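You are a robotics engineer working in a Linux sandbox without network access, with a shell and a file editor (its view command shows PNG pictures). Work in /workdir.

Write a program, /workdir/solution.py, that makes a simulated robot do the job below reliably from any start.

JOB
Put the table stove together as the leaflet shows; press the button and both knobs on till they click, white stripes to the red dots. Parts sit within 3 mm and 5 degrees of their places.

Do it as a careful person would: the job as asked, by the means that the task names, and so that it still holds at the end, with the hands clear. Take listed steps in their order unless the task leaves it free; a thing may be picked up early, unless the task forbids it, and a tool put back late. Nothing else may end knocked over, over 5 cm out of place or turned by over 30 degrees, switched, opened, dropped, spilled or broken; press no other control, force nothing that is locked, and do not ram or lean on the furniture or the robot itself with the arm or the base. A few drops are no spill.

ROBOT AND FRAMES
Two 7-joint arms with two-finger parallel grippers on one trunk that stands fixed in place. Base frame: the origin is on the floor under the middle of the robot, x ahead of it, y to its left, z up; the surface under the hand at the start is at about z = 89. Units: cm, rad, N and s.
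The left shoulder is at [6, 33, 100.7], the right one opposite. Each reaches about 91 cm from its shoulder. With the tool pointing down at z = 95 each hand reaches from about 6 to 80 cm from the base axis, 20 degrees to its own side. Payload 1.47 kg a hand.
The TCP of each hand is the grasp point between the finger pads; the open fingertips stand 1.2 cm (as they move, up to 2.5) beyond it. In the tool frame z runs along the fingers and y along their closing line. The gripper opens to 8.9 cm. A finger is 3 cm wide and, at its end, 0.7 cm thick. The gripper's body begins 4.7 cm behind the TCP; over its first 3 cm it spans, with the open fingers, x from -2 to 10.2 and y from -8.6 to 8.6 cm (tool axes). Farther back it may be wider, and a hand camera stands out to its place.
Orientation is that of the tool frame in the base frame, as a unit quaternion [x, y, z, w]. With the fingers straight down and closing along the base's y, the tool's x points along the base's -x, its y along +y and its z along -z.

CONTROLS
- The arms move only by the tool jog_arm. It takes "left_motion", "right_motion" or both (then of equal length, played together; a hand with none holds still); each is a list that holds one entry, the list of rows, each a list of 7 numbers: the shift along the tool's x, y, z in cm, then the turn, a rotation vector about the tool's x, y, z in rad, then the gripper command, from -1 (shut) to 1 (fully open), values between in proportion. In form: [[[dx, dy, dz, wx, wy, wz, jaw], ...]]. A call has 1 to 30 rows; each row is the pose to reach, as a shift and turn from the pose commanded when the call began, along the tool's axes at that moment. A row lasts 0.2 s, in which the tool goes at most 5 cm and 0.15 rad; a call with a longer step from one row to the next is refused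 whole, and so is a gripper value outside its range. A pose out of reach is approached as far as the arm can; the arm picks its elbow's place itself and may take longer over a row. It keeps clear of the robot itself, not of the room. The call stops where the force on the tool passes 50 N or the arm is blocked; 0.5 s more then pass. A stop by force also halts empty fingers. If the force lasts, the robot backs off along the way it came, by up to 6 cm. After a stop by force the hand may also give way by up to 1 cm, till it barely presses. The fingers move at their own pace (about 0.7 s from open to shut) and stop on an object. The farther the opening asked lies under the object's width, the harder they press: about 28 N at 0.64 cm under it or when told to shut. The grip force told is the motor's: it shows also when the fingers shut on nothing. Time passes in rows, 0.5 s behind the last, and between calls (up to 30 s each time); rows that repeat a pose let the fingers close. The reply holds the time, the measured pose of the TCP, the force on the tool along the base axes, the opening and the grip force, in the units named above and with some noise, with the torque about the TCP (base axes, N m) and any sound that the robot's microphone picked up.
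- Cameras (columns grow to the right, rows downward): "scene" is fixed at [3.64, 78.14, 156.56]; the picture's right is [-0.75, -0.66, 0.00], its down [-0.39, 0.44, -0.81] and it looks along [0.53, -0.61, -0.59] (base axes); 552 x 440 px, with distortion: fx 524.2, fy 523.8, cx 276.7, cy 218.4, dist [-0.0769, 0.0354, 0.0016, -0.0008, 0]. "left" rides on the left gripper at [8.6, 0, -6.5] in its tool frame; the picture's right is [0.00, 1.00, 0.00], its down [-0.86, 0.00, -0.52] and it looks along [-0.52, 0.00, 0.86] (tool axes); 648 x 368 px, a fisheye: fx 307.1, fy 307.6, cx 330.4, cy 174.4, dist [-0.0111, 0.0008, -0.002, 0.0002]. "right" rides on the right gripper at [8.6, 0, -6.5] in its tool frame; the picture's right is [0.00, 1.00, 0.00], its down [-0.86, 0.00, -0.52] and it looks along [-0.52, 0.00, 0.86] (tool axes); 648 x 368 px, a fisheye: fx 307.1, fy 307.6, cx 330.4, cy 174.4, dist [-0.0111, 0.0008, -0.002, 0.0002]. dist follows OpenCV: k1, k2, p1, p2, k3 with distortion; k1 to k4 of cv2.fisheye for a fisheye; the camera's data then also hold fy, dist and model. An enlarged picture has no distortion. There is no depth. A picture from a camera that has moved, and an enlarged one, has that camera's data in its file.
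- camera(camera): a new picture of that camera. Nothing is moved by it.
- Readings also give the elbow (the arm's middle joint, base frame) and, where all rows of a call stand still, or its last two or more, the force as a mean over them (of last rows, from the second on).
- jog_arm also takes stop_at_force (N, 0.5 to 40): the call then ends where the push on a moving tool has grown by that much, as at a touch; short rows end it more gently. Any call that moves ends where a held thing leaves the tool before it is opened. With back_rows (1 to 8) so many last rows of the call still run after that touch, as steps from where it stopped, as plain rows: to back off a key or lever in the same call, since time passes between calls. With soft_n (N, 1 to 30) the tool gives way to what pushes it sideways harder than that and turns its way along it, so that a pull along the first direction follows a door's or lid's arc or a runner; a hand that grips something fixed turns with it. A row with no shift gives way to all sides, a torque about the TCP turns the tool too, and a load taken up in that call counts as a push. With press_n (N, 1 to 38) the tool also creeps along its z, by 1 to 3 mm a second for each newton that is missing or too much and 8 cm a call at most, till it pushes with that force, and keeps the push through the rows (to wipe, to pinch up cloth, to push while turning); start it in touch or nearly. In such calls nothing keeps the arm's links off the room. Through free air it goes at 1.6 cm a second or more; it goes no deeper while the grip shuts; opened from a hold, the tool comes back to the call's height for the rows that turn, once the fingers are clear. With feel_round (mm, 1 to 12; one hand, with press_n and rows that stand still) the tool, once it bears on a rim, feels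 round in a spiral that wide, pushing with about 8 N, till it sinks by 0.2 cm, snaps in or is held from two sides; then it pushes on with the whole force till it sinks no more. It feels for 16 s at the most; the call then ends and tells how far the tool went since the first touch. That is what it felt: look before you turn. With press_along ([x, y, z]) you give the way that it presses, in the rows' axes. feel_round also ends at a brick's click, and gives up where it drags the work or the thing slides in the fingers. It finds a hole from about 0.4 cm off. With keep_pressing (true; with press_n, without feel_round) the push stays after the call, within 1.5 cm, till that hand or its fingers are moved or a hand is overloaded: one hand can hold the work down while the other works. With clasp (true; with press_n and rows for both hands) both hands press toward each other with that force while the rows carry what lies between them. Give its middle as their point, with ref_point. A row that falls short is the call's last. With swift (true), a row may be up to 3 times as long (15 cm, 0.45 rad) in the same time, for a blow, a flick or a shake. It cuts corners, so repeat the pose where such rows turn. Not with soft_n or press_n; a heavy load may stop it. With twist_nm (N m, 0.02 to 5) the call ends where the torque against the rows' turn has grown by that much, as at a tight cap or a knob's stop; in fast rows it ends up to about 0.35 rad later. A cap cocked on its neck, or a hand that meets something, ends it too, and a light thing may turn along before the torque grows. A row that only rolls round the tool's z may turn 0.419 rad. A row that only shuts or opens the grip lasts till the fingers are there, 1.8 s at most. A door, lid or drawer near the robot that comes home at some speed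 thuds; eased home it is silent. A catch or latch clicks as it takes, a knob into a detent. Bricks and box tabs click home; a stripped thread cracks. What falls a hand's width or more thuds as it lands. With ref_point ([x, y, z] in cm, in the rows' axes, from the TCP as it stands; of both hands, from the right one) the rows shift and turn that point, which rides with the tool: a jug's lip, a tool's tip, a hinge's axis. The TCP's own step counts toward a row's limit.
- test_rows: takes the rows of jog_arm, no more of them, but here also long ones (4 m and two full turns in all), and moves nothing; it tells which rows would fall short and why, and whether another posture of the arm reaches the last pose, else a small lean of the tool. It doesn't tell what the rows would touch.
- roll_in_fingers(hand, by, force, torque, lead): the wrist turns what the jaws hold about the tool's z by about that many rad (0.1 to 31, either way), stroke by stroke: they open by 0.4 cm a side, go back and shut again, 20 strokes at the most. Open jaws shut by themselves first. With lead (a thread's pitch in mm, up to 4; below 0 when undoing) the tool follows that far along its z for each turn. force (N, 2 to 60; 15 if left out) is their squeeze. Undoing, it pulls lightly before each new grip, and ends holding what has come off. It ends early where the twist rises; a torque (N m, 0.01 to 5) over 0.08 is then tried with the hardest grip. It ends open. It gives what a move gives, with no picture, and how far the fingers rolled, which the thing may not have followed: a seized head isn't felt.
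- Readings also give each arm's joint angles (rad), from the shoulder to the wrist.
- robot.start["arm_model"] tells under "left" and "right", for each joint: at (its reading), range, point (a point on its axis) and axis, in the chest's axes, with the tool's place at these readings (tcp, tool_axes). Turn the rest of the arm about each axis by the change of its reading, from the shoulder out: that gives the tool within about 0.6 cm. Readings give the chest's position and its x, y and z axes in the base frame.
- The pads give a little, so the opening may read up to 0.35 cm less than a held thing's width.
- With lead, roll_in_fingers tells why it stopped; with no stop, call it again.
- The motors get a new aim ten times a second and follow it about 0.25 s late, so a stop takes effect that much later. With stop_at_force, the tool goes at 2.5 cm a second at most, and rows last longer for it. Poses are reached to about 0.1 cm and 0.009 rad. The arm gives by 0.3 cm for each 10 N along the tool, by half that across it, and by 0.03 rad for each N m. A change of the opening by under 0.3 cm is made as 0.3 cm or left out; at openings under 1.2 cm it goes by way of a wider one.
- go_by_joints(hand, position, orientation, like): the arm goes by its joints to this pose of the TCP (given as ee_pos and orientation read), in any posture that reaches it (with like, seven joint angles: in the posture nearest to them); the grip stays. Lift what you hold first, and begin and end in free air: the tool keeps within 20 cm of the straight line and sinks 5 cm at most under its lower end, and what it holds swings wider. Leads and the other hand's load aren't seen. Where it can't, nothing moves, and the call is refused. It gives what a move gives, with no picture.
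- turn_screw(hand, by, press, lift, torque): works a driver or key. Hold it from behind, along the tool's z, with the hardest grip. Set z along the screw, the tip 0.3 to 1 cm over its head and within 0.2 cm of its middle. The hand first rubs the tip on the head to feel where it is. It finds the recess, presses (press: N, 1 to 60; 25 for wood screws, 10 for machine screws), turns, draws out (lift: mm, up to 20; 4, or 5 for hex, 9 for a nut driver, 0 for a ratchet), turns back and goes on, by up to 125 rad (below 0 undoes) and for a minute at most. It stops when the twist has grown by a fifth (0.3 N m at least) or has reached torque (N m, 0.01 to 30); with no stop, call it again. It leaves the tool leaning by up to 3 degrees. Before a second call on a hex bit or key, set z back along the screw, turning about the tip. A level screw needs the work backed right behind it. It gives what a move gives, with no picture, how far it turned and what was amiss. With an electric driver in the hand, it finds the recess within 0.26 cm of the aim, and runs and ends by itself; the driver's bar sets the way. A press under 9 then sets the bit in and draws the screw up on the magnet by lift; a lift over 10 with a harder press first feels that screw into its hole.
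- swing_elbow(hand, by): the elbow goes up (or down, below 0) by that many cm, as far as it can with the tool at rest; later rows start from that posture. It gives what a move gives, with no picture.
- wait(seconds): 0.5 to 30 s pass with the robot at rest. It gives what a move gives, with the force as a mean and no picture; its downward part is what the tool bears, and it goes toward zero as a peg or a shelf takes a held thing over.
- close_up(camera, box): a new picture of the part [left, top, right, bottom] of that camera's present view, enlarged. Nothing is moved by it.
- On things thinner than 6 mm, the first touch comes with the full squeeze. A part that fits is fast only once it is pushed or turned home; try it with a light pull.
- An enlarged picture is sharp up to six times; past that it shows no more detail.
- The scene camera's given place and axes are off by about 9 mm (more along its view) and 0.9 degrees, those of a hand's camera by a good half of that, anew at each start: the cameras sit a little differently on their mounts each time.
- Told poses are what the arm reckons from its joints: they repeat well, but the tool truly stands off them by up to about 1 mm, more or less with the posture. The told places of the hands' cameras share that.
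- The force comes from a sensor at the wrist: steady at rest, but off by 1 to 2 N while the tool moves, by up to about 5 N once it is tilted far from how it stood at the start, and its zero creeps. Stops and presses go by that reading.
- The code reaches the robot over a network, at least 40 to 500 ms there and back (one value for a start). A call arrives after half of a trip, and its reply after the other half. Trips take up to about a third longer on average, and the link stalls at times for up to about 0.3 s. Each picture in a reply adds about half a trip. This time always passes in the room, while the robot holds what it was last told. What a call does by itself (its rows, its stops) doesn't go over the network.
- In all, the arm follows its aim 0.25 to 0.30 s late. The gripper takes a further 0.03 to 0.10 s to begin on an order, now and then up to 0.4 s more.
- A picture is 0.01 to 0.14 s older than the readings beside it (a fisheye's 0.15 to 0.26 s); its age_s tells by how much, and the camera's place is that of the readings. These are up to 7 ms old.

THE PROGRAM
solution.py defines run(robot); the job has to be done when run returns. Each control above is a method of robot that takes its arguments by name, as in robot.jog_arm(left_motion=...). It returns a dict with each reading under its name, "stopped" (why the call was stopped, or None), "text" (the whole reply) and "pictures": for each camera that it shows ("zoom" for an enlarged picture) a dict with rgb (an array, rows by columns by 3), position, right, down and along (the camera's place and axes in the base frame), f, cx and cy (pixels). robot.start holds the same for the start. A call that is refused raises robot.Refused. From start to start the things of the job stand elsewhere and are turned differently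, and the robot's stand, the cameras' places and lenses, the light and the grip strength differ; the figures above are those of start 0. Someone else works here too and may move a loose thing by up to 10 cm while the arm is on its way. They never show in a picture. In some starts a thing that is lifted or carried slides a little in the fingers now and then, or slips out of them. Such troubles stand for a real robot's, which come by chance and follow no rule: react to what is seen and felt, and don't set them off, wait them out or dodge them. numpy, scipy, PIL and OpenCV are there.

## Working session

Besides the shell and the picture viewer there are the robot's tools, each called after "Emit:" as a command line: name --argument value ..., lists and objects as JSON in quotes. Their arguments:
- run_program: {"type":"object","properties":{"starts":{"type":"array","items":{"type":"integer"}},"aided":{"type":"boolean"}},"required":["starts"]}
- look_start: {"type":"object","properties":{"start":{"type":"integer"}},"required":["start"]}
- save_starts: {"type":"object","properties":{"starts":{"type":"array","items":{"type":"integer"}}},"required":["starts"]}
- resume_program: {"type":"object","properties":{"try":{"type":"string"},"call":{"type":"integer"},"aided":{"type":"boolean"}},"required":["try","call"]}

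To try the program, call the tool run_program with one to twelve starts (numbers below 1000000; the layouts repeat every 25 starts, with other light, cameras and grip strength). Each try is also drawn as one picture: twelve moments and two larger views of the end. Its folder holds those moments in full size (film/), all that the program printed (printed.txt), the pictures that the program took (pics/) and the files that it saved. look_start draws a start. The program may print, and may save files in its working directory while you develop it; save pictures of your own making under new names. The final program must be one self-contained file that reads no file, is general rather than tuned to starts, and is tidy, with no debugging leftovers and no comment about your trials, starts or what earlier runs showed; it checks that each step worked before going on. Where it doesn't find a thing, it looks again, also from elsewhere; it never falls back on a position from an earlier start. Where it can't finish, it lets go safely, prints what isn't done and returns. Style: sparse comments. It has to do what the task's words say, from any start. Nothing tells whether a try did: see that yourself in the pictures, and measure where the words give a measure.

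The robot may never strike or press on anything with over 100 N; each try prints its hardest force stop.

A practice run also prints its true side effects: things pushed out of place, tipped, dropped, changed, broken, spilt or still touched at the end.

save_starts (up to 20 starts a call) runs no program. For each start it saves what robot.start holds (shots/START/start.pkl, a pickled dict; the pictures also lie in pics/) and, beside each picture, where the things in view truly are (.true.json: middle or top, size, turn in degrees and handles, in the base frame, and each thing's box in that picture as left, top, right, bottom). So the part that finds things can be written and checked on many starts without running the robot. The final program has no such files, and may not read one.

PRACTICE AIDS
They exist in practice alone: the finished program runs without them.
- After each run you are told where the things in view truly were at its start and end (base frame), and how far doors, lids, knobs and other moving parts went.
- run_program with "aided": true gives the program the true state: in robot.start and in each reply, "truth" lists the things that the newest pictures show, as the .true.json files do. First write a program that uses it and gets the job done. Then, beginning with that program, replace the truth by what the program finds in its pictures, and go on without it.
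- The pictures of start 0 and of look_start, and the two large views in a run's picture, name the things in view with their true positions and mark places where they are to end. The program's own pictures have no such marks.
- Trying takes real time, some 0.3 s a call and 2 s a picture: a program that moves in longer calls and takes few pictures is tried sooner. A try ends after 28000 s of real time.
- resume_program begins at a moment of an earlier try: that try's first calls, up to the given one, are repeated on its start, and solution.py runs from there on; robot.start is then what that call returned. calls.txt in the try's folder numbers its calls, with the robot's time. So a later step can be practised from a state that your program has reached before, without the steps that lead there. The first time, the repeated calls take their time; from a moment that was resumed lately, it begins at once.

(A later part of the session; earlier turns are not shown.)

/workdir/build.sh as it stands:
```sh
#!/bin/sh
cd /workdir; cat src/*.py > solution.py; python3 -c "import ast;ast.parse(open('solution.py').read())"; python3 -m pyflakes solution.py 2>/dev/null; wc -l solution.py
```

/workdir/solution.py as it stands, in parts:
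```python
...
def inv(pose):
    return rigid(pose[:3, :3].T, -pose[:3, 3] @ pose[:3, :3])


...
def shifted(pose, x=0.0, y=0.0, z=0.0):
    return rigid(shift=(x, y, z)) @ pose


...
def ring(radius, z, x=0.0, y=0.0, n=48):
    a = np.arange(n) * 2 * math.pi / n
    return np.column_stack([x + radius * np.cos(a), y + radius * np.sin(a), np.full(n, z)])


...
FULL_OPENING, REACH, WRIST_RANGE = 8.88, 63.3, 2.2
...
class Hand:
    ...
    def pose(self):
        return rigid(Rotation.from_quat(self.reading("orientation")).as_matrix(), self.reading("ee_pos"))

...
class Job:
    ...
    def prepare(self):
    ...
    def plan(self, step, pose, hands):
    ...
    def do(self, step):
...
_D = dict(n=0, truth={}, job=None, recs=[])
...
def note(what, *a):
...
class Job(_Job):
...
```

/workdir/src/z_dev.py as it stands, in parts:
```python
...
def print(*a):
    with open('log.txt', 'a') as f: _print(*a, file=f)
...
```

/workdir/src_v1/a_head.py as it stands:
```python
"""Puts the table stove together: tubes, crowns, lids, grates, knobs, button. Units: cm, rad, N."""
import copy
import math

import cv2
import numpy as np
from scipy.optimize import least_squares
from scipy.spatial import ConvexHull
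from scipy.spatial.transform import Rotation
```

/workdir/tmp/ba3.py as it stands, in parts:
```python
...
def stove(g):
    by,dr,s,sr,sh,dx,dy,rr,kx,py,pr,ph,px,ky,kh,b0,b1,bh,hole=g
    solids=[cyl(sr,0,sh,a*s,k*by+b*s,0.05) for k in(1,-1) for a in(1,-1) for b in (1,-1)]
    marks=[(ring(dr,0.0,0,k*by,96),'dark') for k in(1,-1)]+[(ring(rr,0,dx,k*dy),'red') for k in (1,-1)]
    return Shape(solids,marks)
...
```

```bash
cd /workdir && grep -A22 "STEP knob on the right" runs/015_start8/log.txt | cut -c1-220; grep -h "^ lowered" runs/01[2-5]*/log.txt | awk '{gsub(/[\[\]]/," "); print $4}' | sort -n | tail -20 | tr '\n' ' '; grep -c "^ lowered" runs/01[2-5]*/log.txt | awk -F: '{s+=$2} END {print s}'
```

```text
STEP knob on the right call 300 t 437.9
 survey 1.00(52.0,-34.5,89.3)
 examine 0.89 [ 52.02 -34.59  89.4 ]
 examine 0.91 [ 52.05 -34.54  89.43]
 examined 0.96 [ 52.032 -34.542  89.402   0.      0.     -0.007] TRUE d=[-0.032  0.042 -0.007] yaw 0.0 tilt 0
 gripped right w 1.2 F 28.3 turn 0.03 lean 0.00 gap 2.32
 held 0.93 0.93 [-0.004 -0.101 -0.009 -0.001  0.004 -0.002] w 1.2 TRUE d=[-0.051  0.025 -0.026] yaw 0.0 tilt 0
 held 1.04 1.04 [-0.021  0.002 -0.023 -0.002 -0.004 -0.001] w 1.2 TRUE d=[-0.027  0.039 -0.038] yaw 0.0 tilt 0
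 stove 0.94 0.17 [ 0.155  0.021 -0.021 -0.     0.     0.001]
     324 jog_arm ['TOUCH']
 lowered [ 0.012 -0.002  0.579] F [-0.3  0.4  0. ] w 1.2
     325 jog_arm ['the right tool went since the first touch: [-0.03, 0.02, -0.49]', 'stopped in row 8 (right hand): it sank and bears again, or is held from two sides; the commanded pose is now the measured one']
 felt [0.012 0.023 0.089] F [0.4 0.  1.5] w 1.2
 pressed [0.025 0.04  0.069] F [-4.3 -3.2 14. ] w 1.2
     327 jog_arm ['heard: snap']
 pressed [-0.018  0.025 -0.051] F [-9.9 -7.3 27.7] w 1.2
 check 0.86 [ 0.012  0.022  0.051 -0.003  0.004 -0.   ] TRUE d=[-0.038  0.042 -0.04 ] yaw 0.0 tilt 0
STEP button on the left call 331 t 486.2
 survey 0.94(52.0,-28.6,89.3)
 examine 0.77 [ 51.98 -28.79  89.39]
 examine 0.83 [ 52.05 -28.75  89.46]
 examined 0.8 [ 51.981 -28.763  89.342   0.      0.      0.   ] TRUE d=[0.019 0.063 0.008] yaw 0.0 tilt 0
 gripped right w 1.79 F 27.9 turn -0.09 lean 0.25 gap 7.24
0.147 0.148 0.156 0.16 0.161 0.162 0.171 0.182 0.186 0.243 0.284 0.287 0.318 0.405 0.516 0.532 0.566 0.579 0.58 0.58 195
```

```bash
cd /workdir && cat > tmp/slides.py <<'E'
import sys,re,glob,numpy as np
for f in sorted(glob.glob('runs/0[01]*/log.txt')):
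    n='';k=0
    for l in open(f):
        w=l.split()
        if not w: continue
        if w[0]=='STEP': n=l[5:].split(' call')[0]
        if w[0]=='gripped': k=0
        if w[0]=='held':
            k+=1
            V=[np.array(v.split(),float) for v in re.findall(r'\[([-\d\.\se+]+)\]',l)]
            if V and len(V[0])==6 and (abs(V[0][2])>0.2 or abs(V[0][0])>0.25): print(f.split('/')[1],n,'held#',k,V[0].round(2), V[1] if len(V)>1 else '')
E
python3 tmp/slides.py; ls runs | wc -l; grep -h "left the tool" -B4 runs/010_start8/log.txt | cut -c1-200
```

```text
007_start3 large lid (left) held# 4 [ 0.34 -0.05  0.01 -0.    0.09 -0.  ] [ 0.13   0.002 -0.26  -0.     0.143 -0.   ]
007_start4 small lid (right) held# 4 [ 0.31 -0.01  0.   -0.    0.12 -0.  ] [ 0.507  0.05   0.265  0.003  0.06  -0.   ]
007_start5 large lid (left) held# 4 [0.35 0.03 0.   0.   0.09 0.  ] [ 0.221  0.011 -0.171 -0.005  0.131  0.   ]
007_start6 large lid (left) held# 4 [ 0.3  -0.02  0.    0.    0.08 -0.  ] [ 0.002 -0.04  -0.408 -0.012  0.169 -0.   ]
012_start53 large crown on the left held# 2 [ 0.02 -0.01 -0.57 -0.    0.01 -0.  ] [ 0.07  -0.05  -0.085]
013_start34 knob on the right held# 1 [-0.03  0.   -0.32 -0.   -0.    0.  ] [-0.062  0.072  0.095]
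014_start56 button on the left held# 1 [ 0.09 -0.04  0.22 -0.01  0.   -0.  ] [0.033 0.062 0.004]
014_start57 grate on the right held# 1 [-0.    0.02  0.21 -0.    0.   -0.01] [-0.006 -0.008 -0.016]
014_start59 knob on the right held# 2 [ 0.12 -0.02 -0.2   0.    0.03  0.  ] [-0.2    0.061 -0.252]
54
 examine 0.82 [59.17 33.38 89.46]
 examine 0.91 [59.18 33.36 89.45]
 examined 0.91 [59.166 33.374 89.431  0.     0.     0.   ] TRUE d=[ 0.034  0.026 -0.081] yaw -1.0 tilt 0
 gripped left w 5.77 F 28.1 turn -0.53 lean 0.05 gap 1.5
     144 jog_arm ['stopped in row 7 (left hand): the held thing left the tool; the commanded pose is now the measured one']
large lid on the left: the left hand stopped short: stopped in row 7 (left hand): the held thing left the tool; the commanded pose is now the measured one
```

```bash
cd /workdir && cat > tmp/faults.py <<'E'


# practice-only fault injection
_F = dict(rng=None, drop=None, mute=False, offset=None, mode=MODE)
_jog, _do, _see = Hand.jog, Job.do, Job.see_held
def _fjog(self, rows, **options):
    if _F['drop'] is not None and self.jaw == -1 and self.opening > 0.3 and not options and len(rows) > 4:
        _F['drop'] -= 1
        if _F['drop'] < 0:
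            _F['drop'] = None
            k = int(_F['rng'].integers(2, len(rows) - 1)); jaw = 2 * (self.opening + 0.7) / FULL_OPENING - 1
            full = [[float(v) for v in r] + [-1.0 if i < k else float(jaw)] for i, r in enumerate(rows[:k + 2])]
            self.robot.jog_arm(**{f"{self.name}_motion": [full]})
            self.state = self.robot.jog_arm(**{f"{self.name}_motion": [[[0.0] * 6 + [-1.0]] * 2]})
            self.state = dict(self.state, stopped='INJECTED slip')
            print('INJECT drop at', self.pose[:3, 3], 'stove', (inv(_D['job'].stove) @ self.pose)[:3, 3])
            return
    _jog(self, rows, **options)
    if _F['mute']: self.heard = ''
def _fdo(self, step):
    if _F['rng'] is None: _F['rng'] = np.random.default_rng(int(abs(self.stove[0, 3] * 1e4)))
    r = _F['rng']
    if 'drop' in _F['mode']: _F['drop'] = int(r.integers(0, 2))
    if 'mute' in _F['mode']: _F['mute'] = step.clicks and r.random() < 0.6; print('INJECT mute', _F['mute']) if step.clicks else 0
    if 'offset' in _F['mode']: _F['offset'] = ring(r.uniform(0.2, 0.8), 0, n=24)[r.integers(24)]
    try: _do(self, step)
    except Trouble as t: print('GAVE UP', t); self.skipped.append(step)
_lower = Job.lower
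def _flower(self, plan):
    if _F['offset'] is not None:
        print('INJECT offset', _F['offset']); plan.held = inv(plan.hand.eye) @ shifted(plan.carried, *_F['offset']); _F['offset'] = None
    return _lower(self, plan)
def _fassemble(self):
    self.skipped = []
    self.prepare()
    while self.todo:
        note("step", self.todo[0])
        self.do(self.todo[0])
        s = self.todo.pop(0)
        if s not in self.skipped: self.done.append(s)
Hand.jog, Job.do, Job.lower, Job.assemble = _fjog, _fdo, _flower, _fassemble
E
cat > faulty.sh <<'E'
#!/bin/sh
cd /workdir; ./build.sh; sed "s/MODE/'$1'/" tmp/faults.py >> solution.py
E
chmod +x faulty.sh; ./faulty.sh "mute offset"
```

```text
1291 solution.py
```

Emit:
run_program --starts '[78,79,80]' --aided true

```text
start 78: the program ran to its end; ended at 658 s after 414 calls; force stops 0; side effects: none; picture: runs/016_start78/film.png
truly, at the start (base frame, cm): table stove middle [60.7, -6.5, 92.6], turned -90.0 degrees; brass mixing tube middle [46.5, 33.1, 90.5], turned -87.0 degrees; large burner crown middle [54.1, 32.9, 90.9], turned -87.0 degrees; large burner lid middle [55.9, 23.4, 90.1], turned 133.0 degrees; stove grate middle [71.6, 26.4, 91.8], turned 74.0 degrees; brass mixing tube middle [49.9, -34.3, 90.5], turned -70.0 degrees; small burner crown middle [58.5, -37.0, 90.9], turned -85.0 degrees; small burner lid middle [56.7, -46.4, 90.1], turned -85.0 degrees; stove grate middle [70.2, -40.4, 92.0], turned -85.0 degrees; stove knob middle [47.2, 22.2, 90.6], turned -87.0 degrees; stove knob middle [49.3, -47.8, 90.6], turned -85.0 degrees; igniter button middle [48.8, -42.1, 90.1], turned -85.0 degrees; grey stove parts tray middle [60.3, 28.4, 89.5], turned -87.0 degrees
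truly, at the end (base frame, cm): table stove middle [60.7, -6.5, 92.6], turned -90.0 degrees; large burner crown middle [63.1, 3.2, 96.5], turned -120.0 degrees; large burner lid middle [63.2, 3.2, 98.1], turned 178.0 degrees; stove grate middle [63.1, 3.4, 97.6], turned 90.0 degrees; small burner crown middle [63.1, -16.3, 96.5], turned -76.0 degrees; small burner lid middle [63.1, -16.3, 98.1], turned -55.0 degrees; stove grate middle [63.1, -16.2, 97.6], turned -90.0 degrees; stove knob middle [50.6, -1.1, 96.2], turned -90.0 degrees; stove knob middle [50.6, -11.9, 96.2], turned -90.0 degrees; igniter button middle [50.6, 7.5, 95.8], turned -55.0 degrees; grey stove parts tray middle [60.3, 28.4, 89.5], turned -87.0 degrees; white stove parts tray middle [62.3, -41.1, 89.5], turned -85.0 degrees; window handle middle [35.7, -74.8, 142.7], turned to 0.0 degrees (shut 0.0, open 90.0)
truly, parts that move: window handle turns from 0 (shut) to 90 (open) degrees: 0 at the start, 0 to 0 on the way, 0 at the end

start 79: the program ran to its end; ended at 782 s after 404 calls; force stops 0; side effects: none; picture: runs/016_start79/film.png
truly, at the start (base frame, cm): table stove middle [61.7, 9.6, 92.6], turned -95.0 degrees; brass mixing tube middle [54.7, 49.2, 90.5], turned -91.0 degrees; large burner crown middle [62.2, 48.3, 90.9], turned -91.0 degrees; large burner lid middle [61.9, 38.7, 90.1], turned -91.0 degrees; stove grate middle [78.6, 43.0, 92.0], turned -21.0 degrees; brass mixing tube middle [52.9, -18.8, 90.5], turned -91.0 degrees; small burner crown middle [58.4, -17.9, 90.9], turned 1.0 degrees; small burner lid middle [60.3, -29.1, 90.1], turned -91.0 degrees; stove grate middle [82.5, -25.7, 91.8], turned -45.0 degrees; stove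 knob middle [54.4, 38.2, 90.6], turned -91.0 degrees; stove knob middle [52.8, -29.8, 90.6], turned -91.0 degrees; igniter button middle [52.9, -24.0, 90.1], turned -91.0 degrees; white stove parts tray middle [66.4, -24.4, 89.5], turned -91.0 degrees
truly, at the end (base frame, cm): table stove middle [61.7, 9.6, 92.6], turned -95.0 degrees; large burner crown middle [64.8, 19.3, 96.5], turned -126.0 degrees; large burner lid middle [64.7, 19.3, 98.1], turned -67.0 degrees; stove grate middle [64.8, 19.1, 97.6], turned -5.0 degrees; stove grate middle [63.3, -0.3, 97.6], turned -95.0 degrees; stove knob middle [52.1, 15.9, 96.2], turned -95.0 degrees; stove knob middle [51.2, 5.1, 96.2], turned -96.0 degrees; igniter button middle [52.9, 24.4, 95.9], turned -65.0 degrees; white stove parts tray middle [66.4, -24.4, 89.5], turned -91.0 degrees; grey stove parts tray middle [68.1, 43.4, 89.5], turned -91.0 degrees

start 80: the program ran to its end; ended at 740 s after 396 calls; force stops 0; side effects: none; picture: runs/016_start80/film.png
truly, at the start (base frame, cm): table stove middle [59.6, 4.3, 92.6], turned -86.0 degrees; brass mixing tube middle [46.6, 41.7, 90.5], turned -90.0 degrees; large burner crown middle [54.1, 41.1, 90.9], turned -90.0 degrees; large burner lid middle [55.3, 32.7, 90.1], turned -178.0 degrees; stove grate middle [76.3, 36.1, 91.8], turned -106.0 degrees; brass mixing tube middle [47.1, -22.5, 90.5], turned -161.0 degrees; small burner crown middle [55.1, -25.8, 90.9], turned -85.0 degrees; small burner lid middle [56.0, -35.3, 90.1], turned -85.0 degrees; stove grate middle [70.4, -30.9, 91.8], turned 30.0 degrees; stove knob middle [46.7, 30.7, 90.6], turned -90.0 degrees; stove knob middle [48.6, -36.7, 90.6], turned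 -85.0 degrees; igniter button middle [48.1, -31.0, 90.1], turned -85.0 degrees
truly, at the end (base frame, cm): table stove middle [59.6, 4.3, 92.6], turned -86.0 degrees; large burner crown middle [61.4, 14.2, 96.5], turned -26.0 degrees; large burner lid middle [61.4, 14.2, 98.1], turned -114.0 degrees; stove grate middle [61.4, 14.2, 97.6], turned -86.0 degrees; stove grate middle [62.4, -5.3, 97.6], turned 4.0 degrees; stove knob middle [49.2, 9.1, 96.2], turned -86.0 degrees; stove knob middle [49.9, -1.7, 96.2], turned -86.0 degrees; igniter button middle [48.7, 17.7, 95.8], turned -67.0 degrees; grey stove parts tray middle [60.1, 36.3, 89.5], turned -90.0 degrees; white stove parts tray middle [61.5, -30.0, 89.5], turned -85.0 degrees
```

```bash
cd /workdir && for r in runs/016_*; do echo == $r; grep -E "STEP|INJECT|lowered|felt|pressed|pulled|check|snap|TROUBLE|GAVE|: the|on\.|not " $r/log.txt | grep -v "went since" | sed 's/INJECT offset/off/; s/TRUE.*//; s/ call.*//' | cut -c1-120 | tr '\n' '|' | sed 's/STEP/\n/g; s/  */ /g'; echo; done
```

```text
== runs/016_start78

 tube on the left|off [-0.107 0.401 0. ]| lowered [0.007 0.026 1.23 ] F [-0.4 -0.2 0.3] w 2.4| felt [-0.016 0.394 -0.011] F [-1.2 -1. 0.5] w 2.4| check 0.86 [ 0.045 0.029 -0.012 -0.004 -0.004 -0. ] |
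 tube on the right|off [-0.46 0.46 0. ]| lowered [0.005 0.051 1.212] F [-0.2 -0.1 0.4] w 2.4| felt [0.243 0.086 0.907] F [-2.6 1. 8.4] w 2.21| pulled [ 0.192 -0.043 1.348] F [0. 0.1 0.1] w 2.21|tube on the right: the part is not seen in the fingers|TROUBLE at| lowered [ 0.048 0.014 -0.003] F [-0.2 0.2 2. ] w 2.21| check 0.84 [ 0.055 -0.036 -0.013 0.001 -0.002 -0. ] |
 large crown on the left|off [ 0.193 -0.719 0. ]| lowered [-0.006 -0.002 1.172] F [-0.2 -0.4 -0.1] w 5.47| felt [ 0.077 -0.631 -0.136] F [ 0.2 -0.8 -0.1] w 5.4| check 0.77 [-0.078 0.097 0.036 0.002 0.003 -0. ] |
 small crown on the right|off [ 0.524 -0.524 0. ]| lowered [ 0.039 -0.098 1.157] F [ 1.7 -1.8 1. ] w 4.39| felt [ 0.414 -0.52 -0.191] F [ 0.4 -0.3 0.2] w 4.37| check 0.72 [-0.059 0.017 0.035 -0.005 0.012 -0. ] |
 large lid on the left|off [-0.327 0.566 0. ]| lowered [ 0.009 -0.038 0.611] F [-0.3 0. -0.1] w 5.76| felt [-0.154 0.486 -0.036] F [-1.1 0. 0.8] w 5.76| check 0.83 [ 0.144 -0.06 0.016 -0. 0. -0. ] |
 small lid on the right|off [-0.152 0.152 0. ]| lowered [-0.038 0.036 0.023] F [-0.2 0.3 0.8] w 4.68| check 0.78 [ 0.071 -0.04 0.004 -0. 0.002 -0. ] |
 grate on the left|off [-0.383 -0.103 0. ]| lowered [-0.114 -0.036 0.473] F [-1.8 -0.3 -3. ] w 0.6| felt [-0.228 -0.056 0.024] F [-1.4 -1. -2.1] w 0.6| check 0.87 [ 0.069 0.091 0.011 0. -0.001 -0. ] |
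 grate on the right|off [0.211 0.365 0. ]| lowered [0.081 0.165 0.466] F [ 2.1 2.2 -1.1] w 0.6| felt [ 0.24 0.461 -0.109] F [-2.3 -0.9 3. ] w 0.6| check 0.89 [ 0.039 0.137 0.01 -0.001 0.001 0.002] |
 knob on the left|INJECT mute True|off [ 0.294 -0.294 0. ]| lowered [0.042 0.02 0.813] F [-0.6 -0.3 0.1] w 1.2| felt [ 0.266 -0.3 0.004] F [-0.3 -0.7 0.2] w 1.2| pressed [ 0.271 -0.307 -0.005] F [-5.7 3.6 14.1] w 1.2| pressed [ 0.268 -0.312 -0.003] F [-10.9 7.9 27.9] w 1.2| pressed [ 0.276 -0.319 -0.012] F [-14.4 10.2 36.5] w 1.2| pulled [ 0.283 -0.312 -0.022] F [-10. 7. 22.6] w 1.2| check 0.94 [ 0.041 0.009 0.074 -0.002 0.002 -0.002] |
 knob on the right|INJECT mute False|off [-0.193 0.719 0. ]| lowered [-0.006 0.046 0.901] F [-0.3 0.4 0.1] w 1.2| felt [-0.121 0.685 0.227] F [-0.8 0.5 3. ] w 1.2| pressed [-0.106 0.715 0.177] F [-5.1 -1.4 14.5] w 1.2| 381 jog_arm ['heard: snap']| pressed [-0.083 0.752 0.048] F [-12.7 -3.9 27.3] w 1.2| check 0.93 [0.024 0.022 0.061 0.001 0.009 0.001] |
 button on the left|INJECT mute False|off [ 0.307 -0.082 0. ]| lowered [0.099 0.02 0.829] F [0.7 0.1 0.4] w 1.8| felt [ 0.314 -0.057 0.1 ] F [ 0.1 -0.4 0.8] w 1.8| check 0.89 [ 0.051 -0.022 0.005 -0.001 -0.001 0. ] |All parts are on.|
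== runs/016_start79

 tube on the left|off [0.424 0.245 0. ]| lowered [ 0.07 -0.012 1.219] F [-0.1 0.5 0.8] w 2.25| felt [0.418 0.245 0.002] F [-0.2 0.2 1.7] w 2.25| check 0.85 [-0.035 -0.005 0.002 -0.003 -0.006 0. ] |
 tube on the right|off [0.254 0. 0. ]| lowered [0.043 0.017 1.161] F [ 0. -0.2 0.5] w 2.37| felt [0.524 0.117 0.157] F [ 0.2 -0.3 -5.9] w 2.19| check 0.86 [ 0.033 0.049 0.012 0. -0.004 0. ] |
 large crown on the left|off [0.526 0. 0. ]| lowered [0.12 0.029 0.899] F [1.2 1.3 0.3] w 5.61| felt [ 0.435 -0.007 -0.025] F [0. 0.4 0.9] w 5.61| check 0.72 [-0.147 -0.018 0.014 -0. 0.008 0. ] |
 small crown on the right|off [-0.162 -0.606 0. ]| lowered [ 0.018 -0.017 1.247] F [ 0. -0.6 0.5] w 4.47| felt [-0.111 -0.52 0.007] F [-0.2 -0.4 1.1] w 4.47| check 0.77 [ 0.018 0.054 0.042 -0.008 0.007 -0. ] |
 large lid on the left|off [ 0.204 -0.055 0. ]| lowered [ 0.051 0.022 -0.003] F [0.1 0.3 1.6] w 5.79| check 0.81 [-0.157 0.104 0.001 -0.001 -0.003 0. ] |
 small lid on the right|off [0.163 0.607 0. ]| lowered [0.051 0.049 0.61 ] F [-0.3 -0.2 0.6] w 4.68| felt [0.135 0.531 0.013] F [-0.3 0.1 0.7] w 4.68| check 0.82 [-0.09 -0.123 -0.012 -0.001 0.001 0. ] |
 grate on the left|off [0.476 0.275 0. ]| lowered [0.055 0.018 0.62 ] F [-0.4 0.4 -2. ] w 0.6| felt [0.465 0.182 0.067] F [ 1.2 0.3 -1.3] w 0.6| check 0.86 [-0.074 -0.105 -0.015 -0. -0.002 0. ] |
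 grate on the right|off [0.366 0.098 0. ]| lowered [0.146 0.078 0.467] F [ 2.6 2. -1.4] w 0.6| felt [ 0.49 -0.013 -0.006] F [-1.1 -0.5 -0.9] w 0.6| check 0.87 [ 0.072 0.047 0.006 -0.002 0.001 -0.003] |
 knob on the left|INJECT mute True|off [-0.731 -0.196 0. ]| lowered [ 0.029 -0.023 0.809] F [-0.1 0. 0. ] w 1.2| felt [ 0.025 -0.354 0.767] F [1.3 1.7 6.2] w 1.2| pulled [-0.112 -0.364 0.777] F [0.5 0.6 3.5] w 1.2|knob on the left: the part is not seen in the fingers|TROUBLE at| lowered [ 0.024 -0.015 0.077] F [-1.1 0.3 3.4] w 1.2| pressed [ 0.033 -0.025 0.057] F [-6.3 2.3 14.3] w 1.2| 318 jog_arm ['heard: snap']| pressed [ 0.001 -0.014 -0.042] F [-11.2 4.7 26.8] w 1.2| pressed [ 0.035 -0.016 -0.071] F [-16.1 6.4 35.7] w 1.2| pulled [ 0.043 -0.016 -0.081] F [-9.8 3.7 20.7] w 1.2| check 0.92 [ 0.025 -0.033 0.037 -0.002 0.017 0. ] |
 knob on the right|INJECT mute True|off [-0.756 -0.203 0. ]| lowered [-0.058 -0.008 0.775] F [ 0.1 0.4 -0.2] w 1.2| felt [ 0.335 -0.03 0.716] F [-1.2 1.9 6.1] w 1.2| pulled [ 0.389 -0.127 0.726] F [0. 0.7 3.4] w 1.2| lowered [ 0.073 -0.003 0.365] F [0.3 0.6 0.8] w 1.2| felt [0.099 0.039 0.4 ] F [0. 0.4 2.1] w 1.2| pressed [0.094 0.065 0.291] F [-3.7 -3.2 14.5] w 1.2| 362 jog_arm ['heard: snap']| pressed [0.1 0.005 0.19 ] F [-7.6 -7.4 28.5] w 1.2| pressed [0.107 0.005 0.181] F [-9.4 -9.6 35.4] w 1.2| pulled [0.117 0.015 0.181] F [-5.4 -5.3 21.5] w 1.2| check 0.89 [ 0.036 0.018 0.048 -0.002 0.019 -0.015] |
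 button on the left|INJECT mute True|off [-0.31 -0.537 0. ]| lowered [-0.032 0.09 0.794] F [-0.4 0.2 1. ] w 1.8| felt [-0.13 -0.321 0.173] F [-0.8 0.5 0.8] w 1.8| pressed [-0.114 -0.278 0.101] F [-4.4 -5.2 14.5] w 1.77| pressed [-0.071 -0.284 -0.168] F [ -8.3 -10.6 28.4] w 1.77| pressed [-0.07 -0.284 -0.169] F [-10.7 -13.8 36.1] w 1.77| pulled [-0.072 -0.279 -0.169] F [-7.7 -9.6 26.3] w 1.77| check 0.95 [-0.023 -0.021 0.148 0. -0.001 0. ] |All parts are on.|
== runs/016_start80

 tube on the left|off [0.299 0. 0. ]| lowered [0.194 0.007 1.132] F [0.6 0.4 0.7] w 2.37| felt [ 0.719 -0.03 0.294] F [-0.1 0. 0.8] w 2.24| check 0.84 [ 0.044 0.014 -0.047 -0.002 -0.001 0. ] |
 tube on the right|off [0.548 0.548 0. ]| lowered [0.041 0.037 1.188] F [-0.4 -0.5 0.4] w 2.32| felt [ 0.026 -0.287 1.118] F [ 1.3 -0.6 7.9] w 2.21| pulled [-0.251 -0.227 1.439] F [-0.2 -0.5 -0.2] w 2.21|tube on the right: the part is not seen in the fingers|TROUBLE at| lowered [0.052 0.007 0.007] F [ 0.1 -0.4 2.6] w 2.21| check 0.82 [-0.01 0.015 0.013 0.002 -0.003 -0. ] |
 large crown on the left|off [-0.144 0.144 0. ]| lowered [0.008 0.075 0.079] F [-2.1 1.5 1.9] w 5.6| check 0.74 [ 0.098 -0.106 0.039 0.003 0.016 -0. ] |
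 small crown on the right|off [ 0.298 -0.172 0. ]| lowered [ 0.188 -0.047 0.984] F [ 1.4 -1. 0.5] w 4.48| felt [ 0.278 -0.09 0.019] F [ 0.2 -0.8 0.9] w 4.48| check 0.82 [-0.075 0.035 0.005 -0.002 0.003 0. ] |
 large lid on the left|off [-0.229 -0.397 0. ]| lowered [-0.003 -0.01 0.599] F [ 0.3 -0.4 0. ] w 5.73| felt [-0.134 -0.432 -0.015] F [0.4 0. 0.1] w 5.73| check 0.81 [ 0.142 -0.014 0.025 0. 0.003 0. ] |
 small lid on the right|off [ 0.375 -0.65 0. ]| lowered [-0.039 -0.031 0.575] F [ 0. -0.5 0.4] w 4.67| felt [ 0.284 -0.629 -0.021] F [-0.2 -0.4 1. ] w 4.67| check 0.83 [-0.115 0.022 0.018 -0. -0.001 0. ] |
 grate on the left|off [-0.512 0. 0. ]| lowered [0.004 0.047 0.634] F [ 0. 0.7 -2.5] w 0.61| felt [-0.327 -0.012 0.041] F [ 0.1 0.4 -2.4] w 0.61| check 0.87 [ 0.119 -0.051 0.005 0. 0.004 -0.001] |
 grate on the right|off [-0.088 -0.327 0. ]| lowered [-0.021 -0.139 0.438] F [-0.2 -2.8 -1.9] w 0.61| felt [-0.102 -0.304 0.057] F [ 0.4 -0.5 -0.8] w 0.61| check 0.89 [-0.129 -0.066 -0.004 -0.001 -0. 0.001] |
 knob on the left|INJECT mute True|off [-0.416 0.416 0. ]| lowered [ 0.013 -0.016 0.82 ] F [ 0.2 -0.1 0.3] w 1.2| felt [-0.379 0.413 -0.016] F [ 0.1 -0.2 0.6] w 1.2| pressed [-0.381 0.406 -0.017] F [-6.1 3.6 15.8] w 1.2| pressed [-0.374 0.398 -0.038] F [-11.3 6.7 27.7] w 1.2| pressed [-0.302 0.389 -0.12 ] F [-15.1 8.6 35.4] w 1.2| pulled [-0.312 0.387 -0.119] F [-9.4 5.1 21.4] w 1.2| check 0.87 [ 0.018 -0.041 0.09 0. 0.004 -0.003] |
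 knob on the right|INJECT mute False|off [-0.195 -0.112 0. ]| lowered [-0.008 0.037 0.759] F [-0.1 -1. -0.3] w 1.2| felt [-0.185 -0.071 0.158] F [-0.4 -1.2 1.5] w 1.2| pressed [-0.143 -0.043 0.136] F [-4.8 -4.7 15. ] w 1.2| 358 jog_arm ['heard: snap']| pressed [-0.153 -0.046 -0.004] F [-11.8 -9.7 27.7] w 1.2| check 0.87 [0.05 0.035 0.03 0. 0. 0.002] |
 button on the left|INJECT mute True|off [-0.29 -0.167 0. ]| lowered [0.013 0.066 0.83 ] F [-0.1 -0.6 0.6] w 1.76| felt [-0.263 -0.157 -0.001] F [ 0. -1.1 0.9] w 1.76| pressed [-0.253 -0.145 -0.013] F [-3.9 -6. 16. ] w 1.76| pressed [-0.191 -0.142 -0.205] F [-5.2 -8.5 28.1] w 1.76| pressed [-0.185 -0.141 -0.205] F [ -7. -10.9 36.4] w 1.76| pulled [-0.185 -0.138 -0.214] F [-4.1 -7.2 25.1] w 1.76| check 0.86 [ 0.04 0.031 0.02 -0. -0.002 0. ] |All parts are on.|
```

```bash
cd /workdir && grep -A30 "STEP button" runs/016_start79/log.txt | cut -c1-260; grep -A30 "STEP button" runs/016_start80/log.txt | tail -12| cut -c1-260; grep -h -A30 "STEP button" runs/01[2-5]*/log.txt | grep -E "lowered|felt|pressed|snap" | cut -c1-100 | head -50
```

```text
STEP button on the left call 369 t 707.6
INJECT mute True
 survey 0.95(52.8,-24.0,89.3)
 examine 0.95 [ 52.81 -24.04  89.39]
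 examine 0.97 [ 52.84 -24.01  89.4 ]
 examined 0.96 [ 52.813 -24.027  89.322   0.      0.      0.   ] TRUE d=[0.087 0.027 0.028] yaw -1.0 tilt 0
 gripped right w 1.8 F 27.6 turn 0.07 lean 0.40 gap 8.95
 held 0.94 0.94 [ 0.053 -0.017  0.072  0.001 -0.001  0.   ] w 1.8 TRUE d=[0.086 0.1   0.011] yaw -1.0 tilt 0
 held 1.02 1.02 [ 0.011 -0.002  0.025 -0.001 -0.001  0.   ] w 1.8 TRUE d=[0.02  0.035 0.019] yaw 25.0 tilt 0
 stove 0.97 0.13 [-0.043 -0.003 -0.011 -0.     0.    -0.   ]
INJECT offset [-0.31  -0.537  0.   ]
     392 jog_arm ['TOUCH']
 lowered [-0.032  0.09   0.794] F [-0.4  0.2  1. ] w 1.8
     393 jog_arm ['the right tool went since the first touch: [-0.12, -0.44, -0.6]', 'stopped in row 8 (right hand): it sank and bears again, or is held from two sides; the commanded pose is now the measured one']
 felt [-0.13  -0.321  0.173] F [-0.8  0.5  0.8] w 1.8
 pressed [-0.114 -0.278  0.101] F [-4.4 -5.2 14.5] w 1.77
 pressed [-0.071 -0.284 -0.168] F [ -8.3 -10.6  28.4] w 1.77
 pressed [-0.07  -0.284 -0.169] F [-10.7 -13.8  36.1] w 1.77
 pulled [-0.072 -0.279 -0.169] F [-7.7 -9.6 26.3] w 1.77
 check 0.95 [-0.023 -0.021  0.148  0.    -0.001  0.   ] TRUE d=[-0.     0.039  0.174] yaw 25.0 tilt 0
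All parts are on.
END calls 404 cpu 26.8 elbow 16.8
INJECT offset [-0.29  -0.167  0.   ]
     384 jog_arm ['TOUCH']
 lowered [0.013 0.066 0.83 ] F [-0.1 -0.6  0.6] w 1.76
     385 jog_arm ['the right tool went since the first touch: [-0.29, -0.23, -0.78]', 'heard: snap', 'stopped in row 8 (right hand): it sank and bears again, or is held from two sides; the commanded pose is now the measured one']
 felt [-0.263 -0.157 -0.001] F [ 0.  -1.1  0.9] w 1.76
 pressed [-0.253 -0.145 -0.013] F [-3.9 -6.  16. ] w 1.76
 pressed [-0.191 -0.142 -0.205] F [-5.2 -8.5 28.1] w 1.76
 pressed [-0.185 -0.141 -0.205] F [ -7.  -10.9  36.4] w 1.76
 pulled [-0.185 -0.138 -0.214] F [-4.1 -7.2 25.1] w 1.76
 check 0.86 [ 0.04   0.031  0.02  -0.    -0.002  0.   ] TRUE d=[0.02  0.007 0.05 ] yaw 23.0 tilt 0
All parts are on.
END calls 396 cpu 27.4 elbow 20.7
 lowered [0.029 0.039 0.148] F [ 0.2 -1.1  3.2] w 1.8
     325 jog_arm ['heard: snap']
 pressed [0.06  0.036 0.046] F [-4.3 -6.  15. ] w 1.8
 lowered [0.053 0.023 0.115] F [-0.4 -0.7  4. ] w 1.76
     308 jog_arm ['heard: snap']
 pressed [0.005 0.013 0.046] F [-3.4 -5.5 14.8] w 1.76
 lowered [ 0.004 -0.012  0.123] F [-0.7  0.5  3. ] w 1.79
     314 jog_arm ['heard: snap']
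 pressed [ 0.017  0.03  -0.007] F [-5.1 -4.7 15.5] w 1.79
 lowered [0.047 0.021 0.171] F [-0.5  0.   3.4] w 1.81
     310 jog_arm ['heard: snap']
 pressed [0.01  0.054 0.024] F [-4.7 -4.8 14.4] w 1.81
 lowered [ 0.073 -0.003  0.186] F [-2.   0.9  5.2] w 1.8
     312 jog_arm ['heard: snap']
 pressed [0.059 0.032 0.066] F [-6.8  1.1 14.8] w 1.8
 lowered [0.041 0.065 0.156] F [-0.6 -0.3  4.5] w 1.81
     310 jog_arm ['heard: snap']
 pressed [0.006 0.041 0.031] F [-3.9 -4.9 14.9] w 1.81
 lowered [-0.033  0.079  0.162] F [-1.  -0.5  4. ] w 1.75
     332 jog_arm ['heard: snap']
 pressed [-0.027  0.016  0.037] F [-3.6 -5.3 14.5] w 1.75
 lowered [-0.002  0.069  0.129] F [ 0.5 -0.3  2.2] w 1.79
     314 jog_arm ['heard: snap']
 pressed [0.05  0.031 0.02 ] F [-3.2 -4.9 14.6] w 1.79
 lowered [0.01  0.032 0.089] F [0.  0.  2.8] w 1.76
     339 jog_arm ['heard: snap']
 pressed [ 0.009 -0.005 -0.02 ] F [-4.2 -5.1 15.5] w 1.76
 lowered [-0.011  0.012  0.114] F [-0.3 -0.7  2.5] w 1.76
     349 jog_arm ['heard: snap']
 pressed [ 0.035  0.019 -0.005] F [-3.8 -5.4 14.4] w 1.76
 lowered [ 0.016 -0.003  0.182] F [-0.8 -0.8  4.1] w 1.81
     360 jog_arm ['heard: snap']
 pressed [ 0.038 -0.001  0.042] F [-5.5 -5.4 15.2] w 1.81
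 lowered [0.044 0.01  0.16 ] F [-1.6  0.1  4.8] w 1.76
     345 jog_arm ['heard: snap']
 pressed [0.05  0.024 0.07 ] F [-7.5  0.4 14.2] w 1.76
 lowered [0.027 0.056 0.129] F [ 0.4 -0.3  3.2] w 1.8
     345 jog_arm ['heard: snap']
 pressed [0.032 0.013 0.019] F [-2.6 -4.9 14.9] w 1.8
 lowered [-0.02   0.023  0.145] F [0.4 0.3 3. ] w 1.77
     339 jog_arm ['heard: snap']
 pressed [0.028 0.064 0.006] F [-3.6 -4.8 15. ] w 1.77
 lowered [0.018 0.011 0.134] F [-0.6 -0.7  4.1] w 1.8
     372 jog_arm ['heard: snap']
 pressed [0.001 0.05  0.02 ] F [-5.  -4.5 14.4] w 1.8
 lowered [-0.     0.035  0.147] F [-0.2 -0.1  3.7] w 1.8
     349 jog_arm ['heard: snap']
 pressed [0.019 0.034 0.001] F [-1.2 -2.7 14.3] w 1.8
 lowered [-0.016  0.031  0.074] F [-0.1 -0.3  0.8] w 1.79
     354 jog_arm ['heard: snap']
```

```bash
cd /workdir && sed -n '390,404p' runs/016_start79/calls.txt; cat src/a_head.py src/b_geom.py src/c_vision.py src/d_fit.py src/e_models.py src/f_search.py src/g_hand.py > solution.py; cat >> solution.py <<'E'

def run(robot):
    def show(w, r):
        print(w, r['right_ee_pos'], r['right_contact_force'], r['right_gripper_width'], r['stopped'], [l for l in r['text'].splitlines() if l.startswith('heard')])
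    s = robot.start; show('start', s)
    R = Rotation.from_quat(s['right_orientation']).as_matrix(); down = (-R[2]).tolist()
    z = lambda n, up=0, jaw=-1: [[[-up * (k + 1) / n * d for d in down] + [0, 0, 0, jaw] for k in range(n)]]
    show('wait', robot.wait(seconds=1))
    show('zero', robot.jog_arm(right_motion=z(2)))
    show('zero', robot.jog_arm(right_motion=z(2)))
    show('press15', robot.jog_arm(right_motion=z(8), press_n=15, press_along=down))
    show('wait', robot.wait(seconds=1))
    show('press1', robot.jog_arm(right_motion=z(8), press_n=1, press_along=down))
    show('wait', robot.wait(seconds=1))
    show('press15', robot.jog_arm(right_motion=z(8), press_n=15, press_along=down))
    for k in range(4):
        show('up.15', robot.jog_arm(right_motion=z(2, 0.15)))
E
```

```text
390 744.0 s jog_arm
391 745.3 s jog_arm
392 747.8 s jog_arm
393 756.3 s jog_arm
394 758.8 s jog_arm
395 761.3 s jog_arm
396 763.8 s jog_arm
397 765.1 s jog_arm
398 768.8 s jog_arm
399 771.6 s jog_arm
400 773.5 s jog_arm
401 775.1 s jog_arm
402 775.5 s close_up
403 777.2 s jog_arm
404 781.5 s jog_arm
```

Emit:
resume_program --try "016_start79" --call 394 --aided true

```text
start 79: the program ran to its end; ended at 780 s after 12 calls; force stops 0; side effects: gs button is still touched; picture: runs/017_start79/film.png
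truly, at the start (base frame, cm): table stove middle [61.7, 9.6, 92.6], turned -95.0 degrees; brass mixing tube middle [54.7, 49.2, 90.5], turned -91.0 degrees; large burner crown middle [62.2, 48.3, 90.9], turned -91.0 degrees; large burner lid middle [61.9, 38.7, 90.1], turned -91.0 degrees; stove grate middle [78.6, 43.0, 92.0], turned -21.0 degrees; brass mixing tube middle [52.9, -18.8, 90.5], turned -91.0 degrees; small burner crown middle [58.4, -17.9, 90.9], turned 1.0 degrees; small burner lid middle [60.3, -29.1, 90.1], turned -91.0 degrees; stove grate middle [82.5, -25.7, 91.8], turned -45.0 degrees; stove knob middle [54.4, 38.2, 90.6], turned -91.0 degrees; stove knob middle [52.8, -29.8, 90.6], turned -91.0 degrees; igniter button middle [52.9, -24.0, 90.1], turned -91.0 degrees; white stove parts tray middle [66.4, -24.4, 89.5], turned -91.0 degrees
truly, at the end (base frame, cm): table stove middle [61.7, 9.6, 92.6], turned -95.0 degrees; brass mixing tube middle [64.8, 19.2, 96.1], turned -109.0 degrees; large burner crown middle [64.8, 19.3, 96.5], turned -126.0 degrees; large burner lid middle [64.7, 19.3, 98.1], turned -67.0 degrees; stove grate middle [64.8, 19.1, 97.6], turned -5.0 degrees; brass mixing tube middle [63.2, -0.3, 96.1], turned -63.0 degrees; small burner crown middle [63.1, -0.4, 96.5], turned 10.0 degrees; small burner lid middle [63.1, -0.4, 98.1], turned -21.0 degrees; stove grate middle [63.3, -0.3, 97.6], turned -95.0 degrees; stove knob middle [52.1, 15.9, 96.2], turned -95.0 degrees; stove knob middle [51.2, 5.1, 96.2], turned -96.0 degrees; igniter button middle [53.0, 24.6, 95.9], turned -60.0 degrees; grey stove parts tray middle [68.1, 43.4, 89.5], turned -91.0 degrees
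start [52.71, 24.25, 98.21] [-4.4, -5.2, 14.5] 1.77 None []
wait [52.71, 24.25, 98.2] [-4.3, -5.2, 14.5] 1.77 None []
zero [52.71, 24.25, 98.2] [-4.3, -5.2, 14.5] 1.77 None []
zero [52.71, 24.25, 98.2] [-4.3, -5.2, 14.4] 1.77 None []
press15 [52.72, 24.25, 98.19] [-4.7, -5.6, 15.5] 1.77 None []
wait [52.72, 24.25, 98.19] [-4.6, -5.6, 15.4] 1.77 None []
press1 [52.74, 24.25, 98.25] [0.0, 0.6, 0.9] 1.77 None []
wait [52.75, 24.25, 98.26] [0.0, 0.5, 0.3] 1.77 None []
press15 [52.72, 24.25, 98.19] [-4.3, -5.3, 14.3] 1.77 None []
up.15 [52.72, 24.25, 98.19] [-3.8, -4.8, 13.4] 1.77 None []
up.15 [52.72, 24.25, 98.19] [-3.6, -4.3, 12.5] 1.77 None []
up.15 [52.72, 24.25, 98.2] [-2.9, -3.4, 10.8] 1.77 None []
up.15 [52.72, 24.25, 98.2] [-2.6, -3.0, 9.8] 1.77 None []
```

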